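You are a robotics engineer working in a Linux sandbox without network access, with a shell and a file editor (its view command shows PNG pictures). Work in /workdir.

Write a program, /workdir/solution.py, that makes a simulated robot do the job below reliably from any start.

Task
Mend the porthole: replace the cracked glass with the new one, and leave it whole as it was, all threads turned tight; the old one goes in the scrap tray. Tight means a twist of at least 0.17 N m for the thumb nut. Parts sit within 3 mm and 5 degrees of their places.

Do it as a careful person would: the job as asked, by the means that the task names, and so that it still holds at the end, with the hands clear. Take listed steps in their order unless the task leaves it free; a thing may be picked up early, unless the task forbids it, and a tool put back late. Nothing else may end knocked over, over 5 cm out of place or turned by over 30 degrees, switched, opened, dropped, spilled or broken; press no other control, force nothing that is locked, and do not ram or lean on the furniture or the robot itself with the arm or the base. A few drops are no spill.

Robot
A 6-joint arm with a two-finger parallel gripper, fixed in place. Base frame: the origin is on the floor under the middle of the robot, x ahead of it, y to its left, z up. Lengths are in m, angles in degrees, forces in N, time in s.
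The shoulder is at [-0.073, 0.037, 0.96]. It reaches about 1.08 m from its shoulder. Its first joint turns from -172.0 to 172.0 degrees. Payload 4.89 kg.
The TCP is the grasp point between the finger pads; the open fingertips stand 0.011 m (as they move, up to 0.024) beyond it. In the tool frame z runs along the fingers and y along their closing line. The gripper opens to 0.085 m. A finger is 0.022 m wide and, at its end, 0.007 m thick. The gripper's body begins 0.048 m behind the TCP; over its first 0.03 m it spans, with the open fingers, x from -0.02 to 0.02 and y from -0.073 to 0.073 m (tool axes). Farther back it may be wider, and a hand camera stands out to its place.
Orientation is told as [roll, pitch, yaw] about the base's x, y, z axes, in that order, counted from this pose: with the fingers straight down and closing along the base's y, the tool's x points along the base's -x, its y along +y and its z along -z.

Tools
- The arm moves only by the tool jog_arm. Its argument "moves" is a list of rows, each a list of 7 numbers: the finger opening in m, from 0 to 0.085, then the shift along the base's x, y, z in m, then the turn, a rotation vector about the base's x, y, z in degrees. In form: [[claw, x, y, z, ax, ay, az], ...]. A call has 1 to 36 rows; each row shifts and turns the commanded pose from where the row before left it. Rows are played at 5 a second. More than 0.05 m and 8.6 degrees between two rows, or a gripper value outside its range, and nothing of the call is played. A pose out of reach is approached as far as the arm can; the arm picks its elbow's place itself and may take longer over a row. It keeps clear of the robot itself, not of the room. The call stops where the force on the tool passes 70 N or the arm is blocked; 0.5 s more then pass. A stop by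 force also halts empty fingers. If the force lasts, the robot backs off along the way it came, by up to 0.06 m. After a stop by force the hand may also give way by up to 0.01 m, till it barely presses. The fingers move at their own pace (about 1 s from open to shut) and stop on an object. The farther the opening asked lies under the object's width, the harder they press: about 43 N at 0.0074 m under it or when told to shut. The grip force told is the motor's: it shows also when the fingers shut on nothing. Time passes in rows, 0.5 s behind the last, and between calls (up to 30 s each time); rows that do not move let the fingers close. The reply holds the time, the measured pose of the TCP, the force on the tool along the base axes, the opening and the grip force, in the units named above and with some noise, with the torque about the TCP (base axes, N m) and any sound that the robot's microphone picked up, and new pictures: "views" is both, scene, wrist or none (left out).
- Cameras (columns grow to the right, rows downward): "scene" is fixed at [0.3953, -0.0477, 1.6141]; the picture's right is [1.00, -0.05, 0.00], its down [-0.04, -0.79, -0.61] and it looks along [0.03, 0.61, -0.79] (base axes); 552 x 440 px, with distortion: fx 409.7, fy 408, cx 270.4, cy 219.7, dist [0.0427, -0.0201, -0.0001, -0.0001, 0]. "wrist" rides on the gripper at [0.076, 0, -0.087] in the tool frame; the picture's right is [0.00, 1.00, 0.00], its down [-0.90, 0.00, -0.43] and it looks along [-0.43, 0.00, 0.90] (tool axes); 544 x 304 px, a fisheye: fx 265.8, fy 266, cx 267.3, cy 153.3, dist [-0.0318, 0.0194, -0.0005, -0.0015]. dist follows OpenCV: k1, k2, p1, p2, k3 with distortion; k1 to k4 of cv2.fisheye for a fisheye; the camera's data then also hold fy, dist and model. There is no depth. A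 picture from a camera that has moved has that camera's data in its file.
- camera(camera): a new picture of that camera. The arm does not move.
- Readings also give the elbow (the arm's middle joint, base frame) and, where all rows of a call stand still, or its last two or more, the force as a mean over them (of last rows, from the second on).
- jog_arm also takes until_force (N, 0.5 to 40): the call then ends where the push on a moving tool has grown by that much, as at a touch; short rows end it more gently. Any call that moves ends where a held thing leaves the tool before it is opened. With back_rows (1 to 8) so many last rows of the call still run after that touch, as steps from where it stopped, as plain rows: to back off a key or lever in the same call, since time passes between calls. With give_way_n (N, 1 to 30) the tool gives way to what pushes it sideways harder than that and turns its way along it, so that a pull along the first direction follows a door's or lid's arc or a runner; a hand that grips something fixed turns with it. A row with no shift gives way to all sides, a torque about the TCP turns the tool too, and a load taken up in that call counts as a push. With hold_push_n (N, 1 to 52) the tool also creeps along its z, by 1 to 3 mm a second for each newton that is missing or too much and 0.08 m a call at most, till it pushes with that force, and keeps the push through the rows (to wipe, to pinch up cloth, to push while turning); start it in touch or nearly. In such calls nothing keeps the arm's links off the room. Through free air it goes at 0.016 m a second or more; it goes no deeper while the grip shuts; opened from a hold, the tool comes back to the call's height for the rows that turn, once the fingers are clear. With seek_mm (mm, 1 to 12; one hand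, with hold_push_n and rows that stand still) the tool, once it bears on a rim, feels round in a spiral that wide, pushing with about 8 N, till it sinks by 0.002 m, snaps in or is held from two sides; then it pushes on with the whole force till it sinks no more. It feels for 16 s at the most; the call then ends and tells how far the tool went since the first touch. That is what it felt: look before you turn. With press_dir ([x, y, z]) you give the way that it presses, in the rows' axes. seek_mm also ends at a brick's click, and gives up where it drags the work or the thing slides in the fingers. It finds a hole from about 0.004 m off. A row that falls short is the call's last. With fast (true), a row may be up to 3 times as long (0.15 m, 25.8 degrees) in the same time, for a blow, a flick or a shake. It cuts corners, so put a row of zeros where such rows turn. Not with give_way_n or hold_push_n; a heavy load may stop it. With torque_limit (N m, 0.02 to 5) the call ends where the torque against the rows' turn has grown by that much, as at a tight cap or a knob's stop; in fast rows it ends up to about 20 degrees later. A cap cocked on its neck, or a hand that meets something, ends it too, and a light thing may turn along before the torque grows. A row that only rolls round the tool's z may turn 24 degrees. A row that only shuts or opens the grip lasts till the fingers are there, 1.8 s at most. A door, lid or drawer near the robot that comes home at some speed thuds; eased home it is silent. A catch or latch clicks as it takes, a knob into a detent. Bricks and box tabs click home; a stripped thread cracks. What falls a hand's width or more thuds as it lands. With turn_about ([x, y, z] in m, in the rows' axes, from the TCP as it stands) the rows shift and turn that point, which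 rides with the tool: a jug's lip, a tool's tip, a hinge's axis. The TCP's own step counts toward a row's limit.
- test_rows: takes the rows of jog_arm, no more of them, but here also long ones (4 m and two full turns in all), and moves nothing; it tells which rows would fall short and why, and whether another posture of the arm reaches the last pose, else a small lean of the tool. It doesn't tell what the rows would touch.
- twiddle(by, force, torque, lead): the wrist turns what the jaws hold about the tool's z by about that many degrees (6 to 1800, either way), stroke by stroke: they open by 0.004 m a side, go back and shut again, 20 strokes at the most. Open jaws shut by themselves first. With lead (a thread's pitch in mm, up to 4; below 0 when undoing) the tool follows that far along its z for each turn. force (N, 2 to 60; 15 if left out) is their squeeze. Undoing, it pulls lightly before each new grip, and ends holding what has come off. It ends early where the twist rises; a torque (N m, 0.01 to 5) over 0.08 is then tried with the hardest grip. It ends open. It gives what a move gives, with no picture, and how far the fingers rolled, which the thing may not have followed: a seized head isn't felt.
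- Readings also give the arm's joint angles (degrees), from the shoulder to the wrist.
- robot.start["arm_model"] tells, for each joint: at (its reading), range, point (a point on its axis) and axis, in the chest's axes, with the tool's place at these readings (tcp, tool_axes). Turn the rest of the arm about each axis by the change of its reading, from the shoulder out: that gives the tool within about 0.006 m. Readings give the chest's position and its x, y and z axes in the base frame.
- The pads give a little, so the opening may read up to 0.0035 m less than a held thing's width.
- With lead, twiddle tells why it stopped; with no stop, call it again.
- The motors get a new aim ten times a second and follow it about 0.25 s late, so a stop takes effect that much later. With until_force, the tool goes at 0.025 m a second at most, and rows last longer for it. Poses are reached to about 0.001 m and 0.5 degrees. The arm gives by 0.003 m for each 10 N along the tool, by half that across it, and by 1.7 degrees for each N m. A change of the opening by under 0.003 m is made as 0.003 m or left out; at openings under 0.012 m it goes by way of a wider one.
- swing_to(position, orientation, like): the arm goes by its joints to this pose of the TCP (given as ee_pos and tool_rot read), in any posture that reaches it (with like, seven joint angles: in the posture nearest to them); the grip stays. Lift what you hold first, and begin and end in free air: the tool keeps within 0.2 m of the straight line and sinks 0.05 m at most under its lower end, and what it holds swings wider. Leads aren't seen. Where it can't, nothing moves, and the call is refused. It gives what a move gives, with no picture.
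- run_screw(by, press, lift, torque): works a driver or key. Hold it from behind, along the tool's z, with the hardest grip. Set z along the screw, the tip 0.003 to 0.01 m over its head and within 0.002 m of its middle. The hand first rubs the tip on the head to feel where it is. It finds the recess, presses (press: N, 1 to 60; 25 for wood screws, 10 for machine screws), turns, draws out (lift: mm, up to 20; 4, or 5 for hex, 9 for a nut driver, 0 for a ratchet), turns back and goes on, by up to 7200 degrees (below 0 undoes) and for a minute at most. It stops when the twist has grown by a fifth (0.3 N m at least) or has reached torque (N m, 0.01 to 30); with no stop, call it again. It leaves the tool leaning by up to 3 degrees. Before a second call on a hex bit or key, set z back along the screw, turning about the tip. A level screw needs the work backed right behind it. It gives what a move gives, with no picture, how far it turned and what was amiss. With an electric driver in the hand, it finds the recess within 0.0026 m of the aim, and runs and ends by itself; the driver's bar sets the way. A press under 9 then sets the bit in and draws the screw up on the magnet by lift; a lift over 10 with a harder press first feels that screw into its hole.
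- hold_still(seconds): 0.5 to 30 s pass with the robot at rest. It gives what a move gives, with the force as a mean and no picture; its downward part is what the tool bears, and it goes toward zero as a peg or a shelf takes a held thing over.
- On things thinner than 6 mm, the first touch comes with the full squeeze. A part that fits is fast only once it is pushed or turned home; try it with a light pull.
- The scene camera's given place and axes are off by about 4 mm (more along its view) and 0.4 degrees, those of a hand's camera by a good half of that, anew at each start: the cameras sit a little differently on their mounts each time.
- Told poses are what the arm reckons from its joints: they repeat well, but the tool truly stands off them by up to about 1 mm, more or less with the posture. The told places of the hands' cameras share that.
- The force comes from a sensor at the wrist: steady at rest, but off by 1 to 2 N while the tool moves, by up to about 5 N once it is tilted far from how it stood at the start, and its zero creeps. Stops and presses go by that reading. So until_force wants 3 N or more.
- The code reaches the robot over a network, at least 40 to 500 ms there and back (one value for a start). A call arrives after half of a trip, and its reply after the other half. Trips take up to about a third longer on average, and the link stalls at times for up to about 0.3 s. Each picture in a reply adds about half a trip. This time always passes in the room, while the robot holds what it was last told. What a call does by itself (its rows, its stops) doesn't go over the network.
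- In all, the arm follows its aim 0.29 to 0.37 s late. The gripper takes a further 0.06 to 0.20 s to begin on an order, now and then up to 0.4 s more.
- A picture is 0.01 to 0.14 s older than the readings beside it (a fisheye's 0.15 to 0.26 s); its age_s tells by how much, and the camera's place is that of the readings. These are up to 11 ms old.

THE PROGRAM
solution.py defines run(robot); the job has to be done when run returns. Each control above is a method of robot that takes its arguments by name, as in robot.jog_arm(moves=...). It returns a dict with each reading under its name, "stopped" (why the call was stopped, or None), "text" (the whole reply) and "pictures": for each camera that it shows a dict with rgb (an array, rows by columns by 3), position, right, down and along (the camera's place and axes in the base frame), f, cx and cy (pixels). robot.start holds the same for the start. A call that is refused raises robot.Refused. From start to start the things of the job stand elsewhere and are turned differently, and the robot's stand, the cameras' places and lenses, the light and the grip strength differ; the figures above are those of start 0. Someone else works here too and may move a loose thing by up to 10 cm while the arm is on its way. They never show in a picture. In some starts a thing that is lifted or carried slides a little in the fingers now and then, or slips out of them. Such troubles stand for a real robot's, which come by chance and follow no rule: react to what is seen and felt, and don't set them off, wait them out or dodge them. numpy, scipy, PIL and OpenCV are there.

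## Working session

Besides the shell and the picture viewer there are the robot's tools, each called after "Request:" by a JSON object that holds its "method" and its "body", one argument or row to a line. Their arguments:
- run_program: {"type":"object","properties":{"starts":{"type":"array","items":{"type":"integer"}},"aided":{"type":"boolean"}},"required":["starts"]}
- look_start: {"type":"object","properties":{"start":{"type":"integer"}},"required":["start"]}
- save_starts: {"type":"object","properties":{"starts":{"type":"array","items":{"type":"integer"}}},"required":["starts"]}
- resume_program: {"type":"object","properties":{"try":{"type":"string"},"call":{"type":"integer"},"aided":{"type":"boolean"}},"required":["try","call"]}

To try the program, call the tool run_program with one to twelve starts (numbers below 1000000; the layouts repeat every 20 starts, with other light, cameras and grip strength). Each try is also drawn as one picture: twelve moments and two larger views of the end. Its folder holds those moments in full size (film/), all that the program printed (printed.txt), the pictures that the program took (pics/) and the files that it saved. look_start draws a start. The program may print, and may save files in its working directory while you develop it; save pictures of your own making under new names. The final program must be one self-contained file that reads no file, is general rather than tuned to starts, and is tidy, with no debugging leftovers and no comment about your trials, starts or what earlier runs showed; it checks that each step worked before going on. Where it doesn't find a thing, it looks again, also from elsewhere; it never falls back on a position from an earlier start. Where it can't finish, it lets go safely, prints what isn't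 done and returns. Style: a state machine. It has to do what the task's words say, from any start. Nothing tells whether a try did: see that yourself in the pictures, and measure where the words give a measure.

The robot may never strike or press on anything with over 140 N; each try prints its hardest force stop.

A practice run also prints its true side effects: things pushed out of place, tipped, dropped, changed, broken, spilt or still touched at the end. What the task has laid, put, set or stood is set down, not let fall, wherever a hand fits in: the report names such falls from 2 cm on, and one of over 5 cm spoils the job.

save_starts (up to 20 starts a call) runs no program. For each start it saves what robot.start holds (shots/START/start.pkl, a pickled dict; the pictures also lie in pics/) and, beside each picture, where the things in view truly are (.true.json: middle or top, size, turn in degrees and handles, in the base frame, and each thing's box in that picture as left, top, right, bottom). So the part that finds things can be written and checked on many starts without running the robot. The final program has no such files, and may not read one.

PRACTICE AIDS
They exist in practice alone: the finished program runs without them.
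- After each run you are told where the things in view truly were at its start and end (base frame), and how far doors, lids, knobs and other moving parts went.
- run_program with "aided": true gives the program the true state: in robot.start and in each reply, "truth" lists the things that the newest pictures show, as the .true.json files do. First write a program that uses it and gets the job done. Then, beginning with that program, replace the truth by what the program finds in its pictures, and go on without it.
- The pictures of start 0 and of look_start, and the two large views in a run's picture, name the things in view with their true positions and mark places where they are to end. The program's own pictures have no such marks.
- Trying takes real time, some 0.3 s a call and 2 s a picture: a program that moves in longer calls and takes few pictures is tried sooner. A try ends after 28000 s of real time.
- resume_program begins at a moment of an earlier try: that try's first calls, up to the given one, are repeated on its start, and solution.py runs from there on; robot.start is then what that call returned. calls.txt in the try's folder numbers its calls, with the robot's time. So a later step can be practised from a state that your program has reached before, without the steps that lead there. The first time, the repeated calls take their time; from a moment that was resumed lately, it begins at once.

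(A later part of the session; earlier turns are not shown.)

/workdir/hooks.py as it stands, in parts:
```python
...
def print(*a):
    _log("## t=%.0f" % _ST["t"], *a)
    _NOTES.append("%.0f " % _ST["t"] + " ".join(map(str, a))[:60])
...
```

```bash
cd /workdir && ls -d runs/019* runs/020* runs/021* | tr '\n' ' '; grep -n "_MODE *=" x_exp5.py | cut -c1-300; cat > t2.py <<'EOF'
import re,sys
def squeeze(vals):
    out=[];flat=0
    for v in vals:
        if abs(v)<=5: flat+=1
        else:
            if flat: out.append('(%d)'%flat); flat=0
            out.append(str(v))
    if flat: out.append('(%d)'%flat)
    return ' '.join(out)
for s in sys.argv[2:]:
    print('==',s); n=0
    for l in open('runs/%s/log.txt'%s):
        if not l.startswith('PROF'): continue
        m=re.match(r'PROF (\w+) nut from (\S+) to (\S+): (.*) Fz',l)
        if m: t='%s %s..%s: %s'%('ABC'[['first','second','third'].index(m[1])],m[2],m[3],squeeze(list(map(int,m[4].split()))))
        elif l.startswith('PROF NUTS'): t='   '+re.sub(r"[\[\]',]",'',l[10:].split('] [')[0])
        else: t=l[5:100].strip()
        print(t[:200]); n+=1
        if n>=int(sys.argv[1]): break
EOF
for d in runs/019*; do b=$(basename $d); n=${b#*start}; if [ $((n%20)) -le 2 ]; then python3 t2.py 16 $b; fi; done
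```

```text
runs/019_start260 runs/019_start261 runs/019_start262 runs/019_start263 runs/019_start266 runs/019_start272 runs/020_start280 runs/020_start281 runs/020_start282 runs/020_start283 runs/020_start286 runs/020_start289 runs/020_start290 runs/020_start291 runs/020_start292 runs/020_start293 runs/021_start300 runs/021_start301 runs/021_start302 runs/021_start306 runs/021_start309 runs/021_start311 runs/021_start312 runs/021_start313 46:_MODE = {0: "noglass", 1: "noguard", 2: "alone", 6: "even", 9: "parked", 11: "glassonly", 12: "twiddle", 13: "alone", 10: "twiddle"}
== 019_start260
   start -97 z807 -97 z807 -97 z807
catches first nut 0.4 True
A 2030..2349: (21) 8 11 15 20 24 25 37 29 20 13 6 18 37 30 25 13 (1) 20 36 30 23 15 (1) 16 36 30 23 15 (1) 18 37 30 22 15 7 16 37 29 21 16 7 16 36
   seat 132 z807 -97 z807 -98 z807
catches first nut 0.3 True
A 2030..2350: (64)
   seat 170 z808 -98 z807 -98 z807
catches first nut -0.0 True
A 2030..2350: (21) 8 11 17 22 26 28 35 28 20 14 (1) 21 32 26 22 14 (1) 21 35 27 19 13 (1) 24 37 28 21 13 6 21 33 27 23 13 (1) 23 33 25 20 13 (1) 23 38
   seat 43 z807 -98 z807 -98 z807
== 019_start261
== 019_start262
   start -78 z807 -78 z807 -78 z807
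   start - - -
   start - - -
   start - - -
   start - - -
   start - - -
   start - - -
   start - - -
catches first nut 0.7 True
A 2031..2350: (10) 10 18 23 11 39 25 10 39 26 10 39 25 11 38 26 11 38 26 10 38 21 9
   seat 120 z807 - -
A 2350..2380: 24 12 41
A 2380..2361: -23 -26 -20 -17
A 2361..2400: 19 24 25 35 35 27 18 12
   seat 120 z807 - -
```

```bash
cd /workdir && python3 t2.py 7 019_start263 019_start266 | grep -v "start - -" | cut -c1-130;  grep -n "_MODE *=" x_exp4.py | cut -c1-300; for d in runs/020*; do b=$(basename $d); echo $b $(grep -E "^PROF (knob|bezel|glass a|glass b)" $d/log.txt | sed 's/PROF //' | cut -c1-60 | tr '\n' ';' | cut -c1-330); done | head -5
```

```text
== 019_start263
   start -92 z807 -92 z807 -92 z807
catches first nut -0.1 True
A 2031..2350: (22) 9 12 17 23 24 34 29 22 14 15 38 37 31 21 12 17 36 38 26 23 13 14 38 38 30 21 14 17 38 38 31 22 14 16 37 39 30 2
   seat 133 z807 - -
catches second nut 0.0 True
B 2030..2195: (21) 10 17 17 23 25 40 32 24 18 6 26 45
B 2195..2176: -20 -26 -24 -21
== 019_start266
   start -85 z807 -85 z807 -85 z807
catches first nut -0.4 True
A 2031..2210: (21) 10 15 20 17 8 24 26 31 38 32 24 15 10 33 40
A 2210..2191: -12 -25 -24 -20
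A 2191..2230: 21 26 30 38 31 23 16 11
   seat 122 z807 - -
catches second nut 0.8 True
59:_MODE = {0: "old", 1: "new", 2: "press", 3: "yaw", 6: "oldturned", 12: "new", 9: "press", 10: "yaw", 11: "old", 13: "new"}
020_start280
020_start281
020_start282
020_start283
020_start286
```

```bash
cd /workdir && for b in 021_start300 021_start301 021_start311 021_start302 021_start309; do python3 t2.py 40 $b | grep -E "^==|^[ABC] " | head -5 | cut -c1-150; done; python3 t2.py 60 021_start306 | grep -v catch | cut -c1-90 | head -36
```

```text
== 021_start300
A 2031..2350: (11) 16 24 28 17 20 28 15 20 28 10 20 25 16 20 26 15 19 28 16 22 28
A 2350..2669: 21 27 16 19 26 15 21 27 14 20 27 15 20 26 15 21 27 15 21 25 14 20 27 12 20 27 14 19 24 15 20 25
A 2669..2989: 21 27 16 19 29 15 22 28 18 19 27 15 21 29 17 21 28 16 20 27 16 22 30 16 20 29 15 22 29 16 20 28
A 2989..2959: -12 -16 -26 -22 -19 -12
== 021_start301
A 2030..2350: (10) 6 15 23 39 25 8 37 27 7 39 26 10 39 26 10 39 25 8 38 26 10 39
A 2350..2321: -27 -27 -25 -15 -12 -9
A 2321..2365: 9 13 16 22 23 38 32 24 18
== 021_start311
A 2031..2350: (10) 6 16 27 26 12 30 33 13 34 32 15 34 33 16 34 31 15 35 32 15 34 32
A 2350..2321: -12 -13 -23 -23 -18 -14
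A 2321..2365: 19 23 26 32 40 30 23 13 14
A 2365..2684: 28 33 14 31 30 14 33 32 15 32 31 14 32 30 13 31 25 13 34 30 15 29 26 13 32 31 15 32 32 14 31 30
== 021_start302
A 2031..2350: (32)
A 2350..2670: (19) 8 (8) 8 (3)
A 2670..2990: (5) 8 (3) 6 (2) 7 (1) 25 10 22 (1) 8 11 11 34 14 (1) 9 9 6 (1) 27 (1) 12 10
A 2990..2961: (1) -8 -8 -8 -7 -12
== 021_start309
A 2030..2349: (10) 8 18 24 34 15 35 34 15 34 35 15 32 34 10 34 33 14 34 33 11 32 32
A 2349..2320: -15 -15 -26 -23 -19 -14
A 2320..2365: 17 22 22 33 41 34 25 10 11
A 2365..2684: 30 35 15 33 34 15 30 35 14 32 33 16 32 32 13 32 33 15 32 33 14 33 34 15 33 33 13 31 33 14 33 33
== 021_start306
A 2030..2130: (20)
B 2031..2130: (20)
C 2030..2130: (18) 8 7
   round 150 z808 164 z807 148 z807
A 2130..2149: (1) 10 26 (1)
B 2130..2150: (3) 7
C 2130..2150: (2) 7 (1)
   round 130 z807 144 z807 128 z807
A 2149..2169: (4)
B 2150..2170: 8 10 14 16
C 2150..2169: 7 11 16 27
   round 110 z807 128 z807 109 z807
A 2169..2188: (1) 6 14 28
B 2170..2190: 28 27 19 10
C 2169..2189: 18 39 40 31
   round 97 z807 125 z807 106 z807
A 2188..2208: 18 19 9 22
B 2190..2209: 27 29 21 12
C 2189..2208: 8 34 43 29
   round 95 z807 125 z807 99 z807
A 2208..2237: 20 19 7 19 34 37
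B 2209..2238: 37 31 20 11 14 36
C 2208..2237: (2) 24 32 38 43
   round 94 z807 124 z807 89 z807
A 2237..2266: 23 22 14 13 31 19
B 2238..2268: 32 31 24 15 9 32
C 2237..2266: 25 29 19 11 19 36
   round 87 z807 123 z807 88 z807
A 2266..2295: 11 19 28 25 34 38
B 2268..2297: 34 32 26 15 10 31
C 2266..2296: 26 30 24 10 9 28
   round 59 z807 122 z807 87 z807
A 2295..2340: 28 22 15 7 (1) 38 44 40 31
B 2297..2341: 37 34 27 18 11 23 42 38 23
C 2296..2340: 32 31 23 15 9 31 42 32 26
```

```bash
cd /workdir && for b in 280 291 286 281 292 282 289 283 290; do echo "== $b mode $(python3 -c "print({0:'old',1:'new',2:'press',3:'yaw',6:'oldturned',12:'new',9:'press',10:'yaw',11:'old',13:'new'}[$b%20])")"; python3 t2.py 60 020_start$b | grep -E "^[ABC] 20[23]" | cut -c1-110; done; python3 t2.py 60 020_start281 | grep -vE "^[ABC] |catch|seat" | cut -c1-120
```

```text
== 280 mode old
A 2030..2195: (22) 8 13 18 24 26 28 21 13 (1) 22 44
== 291 mode old
A 2030..2350: (21) 8 15 17 23 24 25 30 27 16 11 8 28 30 26 20 12 9 28 30 26 21 11 8 27 32 26 18 9 7 28 31 26 2
B 2030..2349: (15) 7 (6) 9 14 19 18 24 17 9 15 26 28 33 28 21 15 6 22 31 28 21 15 (1) 22 33 22 20 11 (1) 23 31
C 2031..2200: (23) 8 14 20 25 30 32 27 18 (1) 23 42
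== 286 mode oldturned
A 2031..2180: (21) 10 16 15 6 16 23 25 28 44
B 2030..2350: (20) 6 10 16 22 22 12 8 24 26 36 36 28 20 8 14 39 38 28 18 6 15 38 38 24 18 8 14 36 38 28 18 6 1
C 2031..2184: (9) 7 (7) 6 9 (1) 6 11 17 21 26 20 14 (1) 24 28 44
== 281 mode new
A 2031..2351: (64)
B 2030..2350: 21 34 27 23 15 (1) 23 38 29 24 17 8 20 37 31 25 18 11 16 32 28 26 20 12 13 30 35 27 20 9 11 25 3
C 2030..2350: 24 19 12 (1) 26 34 31 28 19 10 19 37 31 29 22 12 11 30 (1) 6 (2) 7 10 10 31 32 27 21 17 (1) 23 3
== 292 mode new
A 2030..2350: (64)
B 2030..2349: 6 10 (1) 16 9 (1) 8 17 31 29 25 18 15 (1) 13 24 28 26 22 15 6 22 32 31 25 21 10 21 36 33 26 20 1
C 2030..2349: 11 11 11 9 14 16 16 14 13 (1) 16 18 17 19 13 18 7 22 18 24 25 20 17 15 10 (1) 18 26 20 16 14 (1)
== 282 mode press
A 2030..2350: (64)
B 2030..2200: (2) 8 16 27 26 29 29 29 21 12 13 30 37 28 29 21 11 6 31 32 27 26 18 (1) 19 34 39 32 23 14 8 26 4
C 2030..2350: 6 19 14 9 19 21 23 26 32 35 22 20 12 13 26 32 30 29 20 13 12 26 16 17 16 11 17 22 27 30 27 27 23
== 289 mode press
A 2031..2350: (53) 6 (10)
B 2030..2224: (5) 15 11 7 17 20 22 22 26 25 19 9 15 29 30 30 25 19 8 11 32 39 23 19 15 (1) 18 31 36 27 22 12 1
C 2030..2084: 20 13 13 34 39 32 24 13 9 31 41
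== 283 mode yaw
== 290 mode yaw
A 2030..2350: (64)
B 2030..2245: (1) 6 (4) 22 25 9 19 16 13 7 20 19 27 28 24 21 16 7 26 29 32 28 19 11 11 26 35 33 22 16 6 17 29 
== 020_start281
touch knob tight -0.1@0.2 -0.1@0.2
touch knob loose 0.1@0.9 0.1@0.4
touch bezel before -0.1@-0.4 -0.1@-0.3
touch glass before -0.4@-0.7 -0.4@-0.9
glass new [('porthole frame', [0.531, 0.366, 0.774], -85.0), ('glass', [0.531, 0.367, 0.776], -
touch glass after -0.5@0.1 -0.5@-0.1
touch bezel after -0.2@0.5 -0.2@0.1
touch knob after 0.1@0.5 0.1@0.4
touch knob end 0.1@0.1 0.1@0.5
```

```bash
cd /workdir && for b in 021_start302 021_start313 020_start281 020_start282 020_start280; do echo == $b; grep -E "^PROF (NUTS|catch)" runs/$b/log.txt | sed -E "s/PROF //; s/[][',()]//g" | cut -c1-150 | tail -7; done; python3 t2.py 40 021_start313 | grep -E "^[ABC] " | cut -c1-150
```

```text
== 021_start302
catches first nut 0.2 True
NUTS seat -63 z807 - - gasket 0.573 0.471 0.784 1 bezel 0.585 0.474 0.792 2 guard 0.585 0.473 0.807 2
NUTS seat -23 z806 - - gasket 0.572 0.471 0.786 5 bezel 0.585 0.473 0.793 5 guard 0.585 0.474 0.808 5
NUTS seat 55 z805 - - gasket 0.572 0.471 0.787 8 bezel 0.585 0.473 0.794 8 guard 0.585 0.474 0.808 8
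== 021_start313
catches first nut -0.4 True
NUTS seat -53 z807 - - gasket 0.465 0.462 0.784 2 bezel 0.477 0.46 0.792 2 guard 0.476 0.46 0.807 2
NUTS seat -13 z806 - - gasket 0.464 0.462 0.786 5 bezel 0.476 0.46 0.793 6 guard 0.477 0.46 0.808 6
NUTS seat 57 z805 - - gasket 0.464 0.462 0.787 8 bezel 0.476 0.46 0.794 8 guard 0.477 0.46 0.808 8
NUTS seat -26 z805 - - gasket 0.464 0.462 0.788 9 bezel 0.476 0.46 0.794 9 guard 0.478 0.46 0.809 9
== 020_start281
catches first nut 0.0 True
NUTS seat -60 z807 - - gasket 0.531 0.367 0.784 2 bezel 0.543 0.368 0.792 2 guard 0.543 0.368 0.807 2
catches second nut 0.8 True
NUTS seat -49 z807 -57 z808 - gasket 0.531 0.366 0.784 1 bezel 0.543 0.367 0.792 1 guard 0.542 0.368 0.806 1
catches third nut -0.3 True
NUTS seat -24 z807 -48 z808 160 z808 gasket 0.531 0.367 0.784 0 bezel 0.543 0.368 0.792 0 guard 0.542 0.368 0.806 0
== 020_start282
catches first nut -0.5 True
NUTS seat -71 z807 - - gasket 0.573 0.471 0.784 1 bezel 0.585 0.473 0.792 2 guard 0.585 0.474 0.807 2
catches second nut 0.2 True
NUTS seat -68 z807 -132 z808 - gasket 0.573 0.47 0.784 1 bezel 0.585 0.473 0.792 1 guard 0.585 0.473 0.806 1
catches third nut 0.8 True
NUTS seat -67 z807 -126 z808 150 z808 gasket 0.573 0.471 0.784 0 bezel 0.584 0.473 0.792 0 guard 0.584 0.473 0.806 0
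== 020_start280
catches first nut 0.5 True
NUTS seat 137 z807 - - gasket 0.502 0.467 0.783 0 bezel 0.514 0.465 0.792 0 guard 0.514 0.465 0.806 0
A 2031..2350: (32)
A 2350..2670: (4) 6 (8) 7 (8) 7 (6) 6 (1) 8
A 2670..2989: (8) 14 (7) 6 9 28 8 (1) 11 9 44 31 15 8 6 12 14 33 34
A 2989..2960: -13 -12 (3) -6
A 2960..3004: 8 7 8 24 34 8 (1) 6 11
A 3004..3324: 10 15 41 26 11 48 31 16 23 9 12 21 33 34 17 36 37 19 22 38 22 28 38 23 21 17 19 29 7 48 30 6
A 3324..3295: -13 -11 -39 -36 -29 -21
A 3295..3339: 19 7 7 28 21 6 25 50 39
```

```bash
cd /workdir && for f in x_exp6.py x_exp7.py x_exp8.py; do echo "--- $f"; sed -n '/^_MODE/,$p' $f | cut -c1-190 | head -48; done
```

```text
--- x_exp6.py
--- x_exp7.py
_MODE = {0: ("new", 0, (1, 2, 0), 0), 1: ("new", 0, (2, 0, 1), 0), 2: ("new", 0, (0, 1, 2), 1), 6: ("new", 120, (0, 1, 2), 0), 9: ("old", 120, (0, 1, 2), 0), 11: ("old", 0, (0, 1, 2), 0),
         12: ("new", 0, (1, 0, 2), 0), 13: ("new", 0, (2, 1, 0), 1), 10: ("new", 120, (1, 2, 0), 0), 7: ("old", 120, (1, 2, 0), 0), 15: ("new", 0, (0, 2, 1), 0), 19: ("old", 0, (2, 1, 0), 1)
def _m(): return _MODE[_ST.setdefault("lay", _layout())]
def _old(j):
    b = j.bench
    if _m()[0] == "old":
        while not j.put_aside(b.old_glass): pass
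        b.new_glass, b.old_glass = b.old_glass, b.new_glass
        return j.fit_new_glass
_after("remove_bezel", _old)
def _prep(j):
    b = j.bench
    if _ST.get("prep"): return
    _ST["prep"] = 1; _log("PROF MODE", _m())
    b.guard.seat = b.guard.seat @ pose(yaw=_m()[1])
    if _m()[3]: b.nuts[0].seat, b.nuts[1].seat, b.nuts[2].seat = b.nuts[1].seat, b.nuts[2].seat, b.nuts[0].seat
_after("fit_bezel", _prep)
def _ft(self, f=Job.find_tray): _m(); return f(self)
_ft.__name__ = "find_tray"; Job.find_tray = _ft
def _back(job, nut, to):
    sp = job.spanner
    while _CNT[nut] > to + 3:
        sp.go_to(nut, 160); sp.stroke(nut, min(320, _CNT[nut] - to)); sp.let_go()
def fit_nuts(job):
    nuts = [job.bench.nuts[i] for i in _m()[2]]; sp = job.spanner
    done = _ST.setdefault("done", [])
    for nut in nuts:
        if nut in done: continue
        if not nut.fitted: _thread(job, nut)
        _prof(job, nut, -260, 5, limit=0.22); sp.let_go(); _show(job, "lone")
        sp.turns_out[nut] = 0.0; _back(job, nut, 1700); done.append(nut)
    for nut in nuts:
        sp.go_to(nut, -160); sp.stroke(nut, -320); sp.let_go()
    for total in (-80, -20, -20, -15, -15, -15, -15, -15, -15):
        for nut in nuts: _prof(job, nut, total, 5, limit=9); sp.let_go()
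        _show(job, "round")
    for nut in nuts:
        sp.go_to(nut, 0); _prof(job, nut, 40, 5, limit=9, go=False); sp.let_go()
Job.fit_nuts = fit_nuts
TIME_LIMIT = 1500
--- x_exp8.py
_MODE = {0: "new", 1: "new", 2: "old", 6: "new", 9: "old", 11: "new", 12: "new", 13: "old", 10: "new", 7: "old", 15: "new", 19: "new"}
def _m(): return _MODE.get(_ST.setdefault("lay", _layout()), "new")
def _after(name, fn):
    f = getattr(Job, name)
    def g(self):
        r = f(self)
        if r is None or r.__name__ != name: r = fn(self) or r
        return r
    g.__name__ = name; setattr(Job, name, g)
def _old(j):
    b = j.bench
    if _m() == "old":
        while not j.put_aside(b.old_glass): pass
        b.new_glass, b.old_glass = b.old_glass, b.new_glass
        return j.fit_new_glass
_after("remove_bezel", _old)
def _ft(self, f=Job.find_tray): _m(); return f(self)
_ft.__name__ = "find_tray"; Job.find_tray = _ft
SHORT = 170 / 360
def tighten_nuts(job):
    _log("PROF MODE", _m()); _count(job, "start")
    plan = _ST.setdefault("plan", [("centre", (0, 1, 2)), (0, (0, 1, 2)), (180, (0, 1, 2)), ("left", (1, 2)), ("right", (2, 1))])
    while plan: _trial(job, *plan.pop(0))
    _shift(job, "centre"); nuts = job.bench.nuts[::-1]
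    for nut in nuts: _prof(job, nut, -(-30 - (_CNT[nut] - 2160)), 10, limit=0.19); job.spanner.let_go()
    for total in (-15,) * 6:
        for nut in nuts: _prof(job, nut, total, 5, limit=9); job.spanner.let_go()
        _count(job, "round")
    for nut in nuts:
        _prof(job, nut, 45, 5, limit=9); job.spanner.let_go()
Job.tighten_nuts = tighten_nuts
TIME_LIMIT = 1300
```

```bash
cd /workdir; ls; ls runs | tail -40; wc -l src/*.py; cat build.sh
```

```text
base.py
build.sh
cols.py
dev.py
dump.py
e1.py
e2.py
e3.py
e4.py
e5.py
e6.py
e7.py
e8.py
ed.py
ed1.py
ed2.py
hooks.py
inhand.py
nutset.py
pics
probe.py
prog.py
runs
seg.sh
sh.sh
shots
show.py
solution.py
src
src_v15
src_v16
start0
t1.py
t2.py
t3.py
t4.py
t5.py
t6.py
t7.py
t8.py
t9.py
v
x_a.py
x_b.py
x_d1.py
x_drop.py
x_exp.py
x_exp2.py
x_exp3.py
x_exp4.py
x_exp5.py
x_exp6.py
x_exp7.py
x_exp8.py
x_find.py
x_lib.py
x_nutloop.py
x_run.py
x_t.py
024_start375
024_start379
025_start346
026_start346
027_start380
027_start381
027_start383
027_start384
027_start385
027_start386
027_start388
027_start391
027_start394
027_start396
027_start397
027_start398
028_start400
028_start402
028_start405
028_start406
028_start407
028_start409
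028_start411
028_start412
028_start413
028_start414
028_start417
028_start419
029_start421
029_start423
029_start424
029_start428
029_start430
029_start432
029_start434
029_start435
029_start436
029_start437
029_start438
029_start439
  435 src/a_vision.py
  241 src/b_things.py
  164 src/c_arm.py
  374 src/d_find.py
  271 src/e_hand.py
  376 src/f_job.py
 1861 total
cd /workdir; cat src/*.py > prog.py; cat prog.py hooks.py $1 > solution.py; python3 -c "import ast;ast.parse(open('solution.py').read())"; python3 -m pyflakes prog.py 2>/dev/null; wc -l prog.py
```

```bash
cd /workdir; cat src/f_job.py
```

```text
# ---------------------------------------------------------------------------------------------
# Turning the nuts
# ---------------------------------------------------------------------------------------------
THREAD = 6.0        # turns that a nut makes from its seat to the end of the stud's thread
PITCH = 0.001
SHORT = 0.36        # turns short of their seats from which the nuts are tightened by rounds
TIGHT = 0.17        # twist that the task asks for, in N m
FIRM = 0.30         # twist up to which the nuts are turned
HARD = 0.42         # twist up to which a nut is turned that is wedged short of tight
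LOOSE_GRIP = 0.033  # opening at which the fingers swing round a nut without touching it


class Spanner:
    """Turns nuts on their studs in strokes of the wrist, and counts the turns."""

    def __init__(self, arm, bench):
        self.arm, self.bench = arm, bench
        self.turns_out = {nut: 0.0 for nut in bench.nuts}
        self.idle = 0.0     # what the wrist reads as twist while the fingers touch nothing

    def hand_at(self, nut):
        """The hand's pose for turning a nut, at the present yaw."""
        place = apply(self.bench.frame.where @ nut.seat, nut.grip) + self.turns_out[nut] * PITCH * UP
        return pose(place, yaw_of(self.arm.aim))

    def go_to(self, nut, wrist):
        """Brings the open fingers round a nut, with the wrist at that angle."""
        arm = self.arm
        arm.opening = LOOSE_GRIP
        arm.move(*self.bench.travel(raised(self.hand_at(nut), 0.024)))
        arm.roll_wrist(wrist)
        if arm.feel(self.hand_at(nut), 6, 0.003):
            raise Mishap("the fingers met something on their way to the %s" % nut.name)
        self.idle += (arm.reading["wrist_torque"][2] - self.idle) / 2

    def swing_back(self, wrist):
        self.arm.opening = LOOSE_GRIP
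        self.arm.play(self.arm.still() + self.arm.roll_rows(self.arm.wrist - wrist))

    def stroke(self, nut, angle, step=ROLL_STEP, **guards):
        """Grips a nut and turns it by an angle (below 0 tightens). Tells whether torque ended that."""
        arm, wrist = self.arm, self.arm.wrist
        rows = []
        if arm.opening != nut.squeeze:
            rows = arm.rows([self.hand_at(nut)], 0.004)
            arm.opening = nut.squeeze
            rows += arm.still()
        stopped = arm.play(rows + arm.roll_rows(angle, step, PITCH * angle / 360), **guards)
        if abs(arm.width - nut.width) > 0.003:
            nut.fitted = False
            raise Mishap("the %s is not on its stud" % nut.name)
        self.turns_out[nut] = float(np.clip(self.turns_out[nut] + (wrist - arm.wrist) / 360, 0, THREAD))
        return stopped

    def comes_off(self):
        """Tries the gripped nut with a light pull."""
        return not self.arm.feel(raised(self.arm.aim, 0.004), 5)

    def let_go(self):
        self.arm.set_fingers(LOOSE_GRIP)
        self.arm.move(raised(self.arm.aim, 0.024))

    def undo(self, nut):
        """Turns a nut till it comes off; it is then in the fingers."""
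        self.go_to(nut, WRIST_LIMIT)
        for _ in range(12):
            self.stroke(nut, self.arm.wrist + WRIST_LIMIT)
            if self.turns_out[nut] > THREAD - 0.8 and self.comes_off():
                self.turns_out[nut] = THREAD
                return
            self.swing_back(WRIST_LIMIT)
        raise Mishap("the %s does not come off" % nut.name)

    def catches(self, nut):
        """Gives a nut on the end of its stud the first strokes. Tells whether it then holds."""
        self.stroke(nut, self.arm.wrist - WRIST_LIMIT, torque_limit=0.2)
        return not self.comes_off()

    def run_down(self, nut):
        """Turns a nut down to a little short of its seat."""
        for _ in range(12):
            if self.is_down(nut):
                return
            self.swing_back(-WRIST_LIMIT)
            angle = min(2 * WRIST_LIMIT, 360 * (self.turns_out[nut] - SHORT))
            self.stroke(nut, -angle, torque_limit=0.3)
        raise Mishap("the %s is stuck on its thread" % nut.name)

    def is_down(self, nut):
        return self.turns_out[nut] < SHORT + 0.03

    def strain(self, nut, angle, limit):
        """Turns a nut by an angle in small steps, or till it resists with the limit. Tells the
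        greatest twist that was felt."""
        way, most = np.sign(angle), 0.0
        for _ in range(int(abs(angle) / 5)):
            self.stroke(nut, 5 * way)
            most = max(most, -way * (self.arm.reading["wrist_torque"][2] - self.idle))
            if most > limit:
                break
        return most

    def tighten(self, nut, angle, limit=FIRM):
        """Turns a nut on by up to that angle. Tells whether it is then firm."""
        self.go_to(nut, 0)
        twist = self.strain(nut, -angle, limit)
        self.let_go()
        return twist > FIRM - 0.04

    def tighten_by_rounds(self, nuts):
        """Goes round and round the nuts, so that the parts under them are not drawn askew."""
        for _ in range(15):
            nuts = [nut for nut in nuts if not self.tighten(nut, 35)]
            if not nuts:
                return

    def loosen(self, nut, angle):
        self.go_to(nut, 0)
        self.strain(nut, angle, 2 * FIRM)
        self.let_go()

    def holds(self, nut):
        """Tries whether it takes the asked twist to start a nut back, and then makes it firm."""
        self.go_to(nut, 0)
        self.strain(nut, -40, FIRM)
        back = self.strain(nut, 30, TIGHT + 0.03)
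        forth = self.strain(nut, -70, FIRM)
        self.let_go()
        return back > TIGHT + 0.03 and forth > FIRM - 0.04


# ---------------------------------------------------------------------------------------------
# The job, as a state machine. Each state looks, does one step, checks it and names the next
# state. After a mishap the hand is freed, and the same state starts again from what it then sees.
# ---------------------------------------------------------------------------------------------
TIME_LIMIT = 5000
STEP_LIMIT = 200
STEPS = ("find porthole", "find tray", "find new glass", "remove nuts", "remove guard",
         "remove bezel", "remove gasket", "scrap old glass", "fit new glass", "fit gasket",
         "fit bezel", "fit guard", "fit nuts", "tighten nuts", "retighten nuts", "test nuts")


def title(state):
    return state.__name__.replace("_", " ")


class Job:
    def __init__(self, robot):
        self.arm = Arm(robot)
        self.bench = Bench(self.arm)
        self.handler = Handler(self.arm, self.bench)
        self.spanner = Spanner(self.arm, self.bench)
        self.mishaps = (Mishap, robot.Refused)
        self.to_remove, self.to_test = list(self.bench.nuts), list(self.bench.nuts)
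        self.pending = None     # the last state that was entered, other than recover

    def run(self, state):
        for _ in range(STEP_LIMIT):
            if state != self.recover:
                self.pending = state
            if state is None or self.arm.reading["time"] > TIME_LIMIT:
                break
            try:
                state = state()
            except self.mishaps as mishap:
                print("%s: %s" % (title(state), mishap))
                if isinstance(mishap, Dropped):
                    self.handler.part_with()
                state = self.recover
        self.finish()

    def finish(self):
        if self.pending is None:
            print("Done: the porthole has its new glass and is tight; the old glass is in the tray.")
        else:
            print("Not done: " + ", ".join(STEPS[STEPS.index(title(self.pending)):]))
        try:
            self.free_hand()
            clear = pose(pulled_in(self.arm.aim[:3, 3], 0.85), yaw_of(self.arm.aim))
            clear[2, 3] = TABLE + 0.22
            self.arm.move(*self.bench.travel(clear))
        except self.mishaps as mishap:
            print("The hand is not clear: %s" % mishap)

    def free_hand(self):
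        """Ends with the fingers empty and drawn back; a part in them is set down first."""
        handler = self.handler
        if handler.held is not None:
            try:
                handler.lift()
                handler.park()
                return
            except Dropped:
                handler.part_with()
            except Mishap:
                if handler.held is not None:
                    self.arm.feel(raised(self.arm.aim, -0.1), 4)
        if handler.held is not None or self.arm.aim[2, 3] < TABLE + HOVER + 0.02:
            handler.release()

    def put_aside(self, part):
        """One step towards having a part lie flat beside the frame. Tells whether it does."""
        self.bench.look_at(part)
        if self.bench.lies_aside(part):
            return True
        if not part.fitted:
            self.bench.shun(part)
        if isinstance(part, Nut) and part.fitted:
            self.spanner.undo(part)
            self.handler.held, self.handler.grip, part.fitted = part, pose(-np.array(part.grip)), False
            self.handler.lift()
        else:
            self.handler.take(part)
        self.handler.park()
        return False

    def fit(self, part, tolerance):
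        """Takes a part that has just been looked at, and sets it on its seat."""
        self.handler.take(part)
        if self.handler.insert(part.seat, tolerance, yaw_of(self.bench.frame.where)) < -0.002:
            raise Mishap("the %s finds nothing to rest on" % part.name)
        self.handler.release()
        if not self.bench.sits_right(part):
            raise Mishap("the %s does not sit right" % part.name)

    # -- States ----------------------------------------------------------------------------------
    def recover(self):
        self.free_hand()
        if self.bench.surveys:
            self.bench.check(self.bench.frame)
        return self.pending

    def find_porthole(self):
        self.bench.discover()
        self.bench.calibrate()
        return self.find_tray

    def find_tray(self):
        self.bench.survey()
        if self.bench.tray.where is None:
            raise Mishap("the scrap tray is not to be found")
        return self.find_new_glass

    def find_new_glass(self):
        self.bench.locate(self.bench.new_glass)
        return self.remove_nuts

    def remove_nuts(self):
        if self.put_aside(self.to_remove[0]):
            self.to_remove.pop(0)
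        return self.remove_nuts if self.to_remove else self.remove_guard

    def remove_guard(self):
        if self.bench.guard.fitted:
            self.bench.survey()
        return self.remove_bezel if self.put_aside(self.bench.guard) else self.remove_guard

    def remove_bezel(self):
        if not self.put_aside(self.bench.bezel):
            return self.remove_bezel
        self.bench.gasket.fitted = False
        if not self.bench.gasket_clings():
            return self.remove_gasket
        self.bench.gasket.where = None
        return self.scrap_old_glass

    def remove_gasket(self):
        return self.scrap_old_glass if self.put_aside(self.bench.gasket) else self.remove_gasket

    def scrap_old_glass(self):
        bench, handler = self.bench, self.handler
        glass, tray = bench.old_glass, bench.tray
        bench.check(tray)
        bench.look_at(glass)
        inside = np.linalg.inv(tray.where) @ glass.where
        if np.all(np.abs(inside[:3, 3]) < (0.04, 0.045, 0.012)):
            glass.holder, glass.seat, glass.fitted = tray, inside, True
            return self.fit_new_glass
        handler.take(glass)
        middle = tray.where[:3, 3] + tray.floor * UP
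        options = [(50 * inward + abs(pitch) / 8,
                    handler.resting(middle - polar(inward, yaw), yaw, pitch))
                   for yaw in yaw_of(tray.where) + np.arange(0, 360, 90)
                   for inward in (0, 0.012, 0.022) for pitch in (0, -8, -15)]
        handler.set_down(handler.choose(options, glass))
        return self.scrap_old_glass

    def fit_new_glass(self):
        self.bench.look_at(self.bench.new_glass)
        self.fit(self.bench.new_glass, 0.0022)
        return self.fit_bezel if self.bench.gasket.where is None else self.fit_gasket

    def fit_gasket(self):
        bench, gasket = self.bench, self.bench.gasket
        bench.look_at(gasket)
        if apart(gasket.where, bench.frame.where @ gasket.seat) > 0.005 or not bench.sits_right(gasket):
            self.fit(gasket, 0.0037)
        return self.fit_bezel

    def fit_bezel(self):
        bench = self.bench
        if not self.put_aside(bench.bezel):
            return self.fit_bezel
        if bench.gasket_clings():
            bench.gasket.where = raised(bench.bezel.where, -Bezel.belly)
        elif not bench.gasket.fitted:
            return self.fit_gasket
        bench.gasket.fitted = False
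        self.fit(bench.bezel, 0.003)
        bench.gasket.fitted = True
        return self.fit_guard

    def fit_guard(self):
        self.bench.look_at(self.bench.guard)
        self.fit(self.bench.guard, 0.003)
        return self.fit_nuts

    def fit_nuts(self):
        arm, bench, handler, spanner = self.arm, self.bench, self.handler, self.spanner
        nut = next((nut for nut in bench.nuts if not (nut.fitted and spanner.is_down(nut))), None)
        if nut is None:
            return self.tighten_nuts
        bench.look_at(nut)
        if nut.fitted:
            spanner.go_to(nut, -WRIST_LIMIT)
        elif tilt_of(nut.where) > 1:
            handler.take(nut)
            handler.park()
            return self.fit_nuts
        else:
            handler.take(nut)
            start = raised(nut.seat, THREAD * PITCH)
            handler.insert(start, 0.0018, arm.heading(apply(bench.frame.where, start[:3, 3])) + 155)
            spanner.turns_out[nut] = THREAD
        if spanner.turns_out[nut] > THREAD - 0.5 and not spanner.catches(nut):
            handler.held, handler.grip, nut.fitted = nut, pose(-np.array(nut.grip)), False
            raise Mishap("the thread of the %s did not catch" % nut.name)
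        handler.held, nut.fitted = None, True
        spanner.run_down(nut)
        spanner.let_go()
        bench.check(bench.frame)
        return self.fit_nuts

    def tighten_nuts(self):
        self.spanner.tighten_by_rounds(self.bench.nuts)
        return self.test_nuts

    def test_nuts(self):
        """Ends the job when all the nuts hold, one after the other."""
        self.bench.check(self.bench.frame)
        for _ in range(len(self.to_test)):
            if not self.spanner.holds(self.to_test[0]):
                print("test nuts: the %s is not yet tight" % self.to_test[0].name)
                return self.retighten_nuts
            self.to_test[0].attempts = 0
            self.to_test.append(self.to_test.pop(0))
        return None

    def retighten_nuts(self):
        """A nut that is only wedged gets room when the others are eased, by more each time."""
        spanner, (weak, *others) = self.spanner, self.to_test
        for nut in others:
            spanner.loosen(nut, min(35 + 20 * weak.attempts, 95))
        spanner.tighten(weak, 35, HARD)
        weak.attempts += 1
        for nut in others:
            spanner.tighten(nut, 20)
        spanner.tighten_by_rounds(self.to_test)
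        return self.test_nuts


def run(robot):
    job = Job(robot)
    job.run(job.find_porthole)
```

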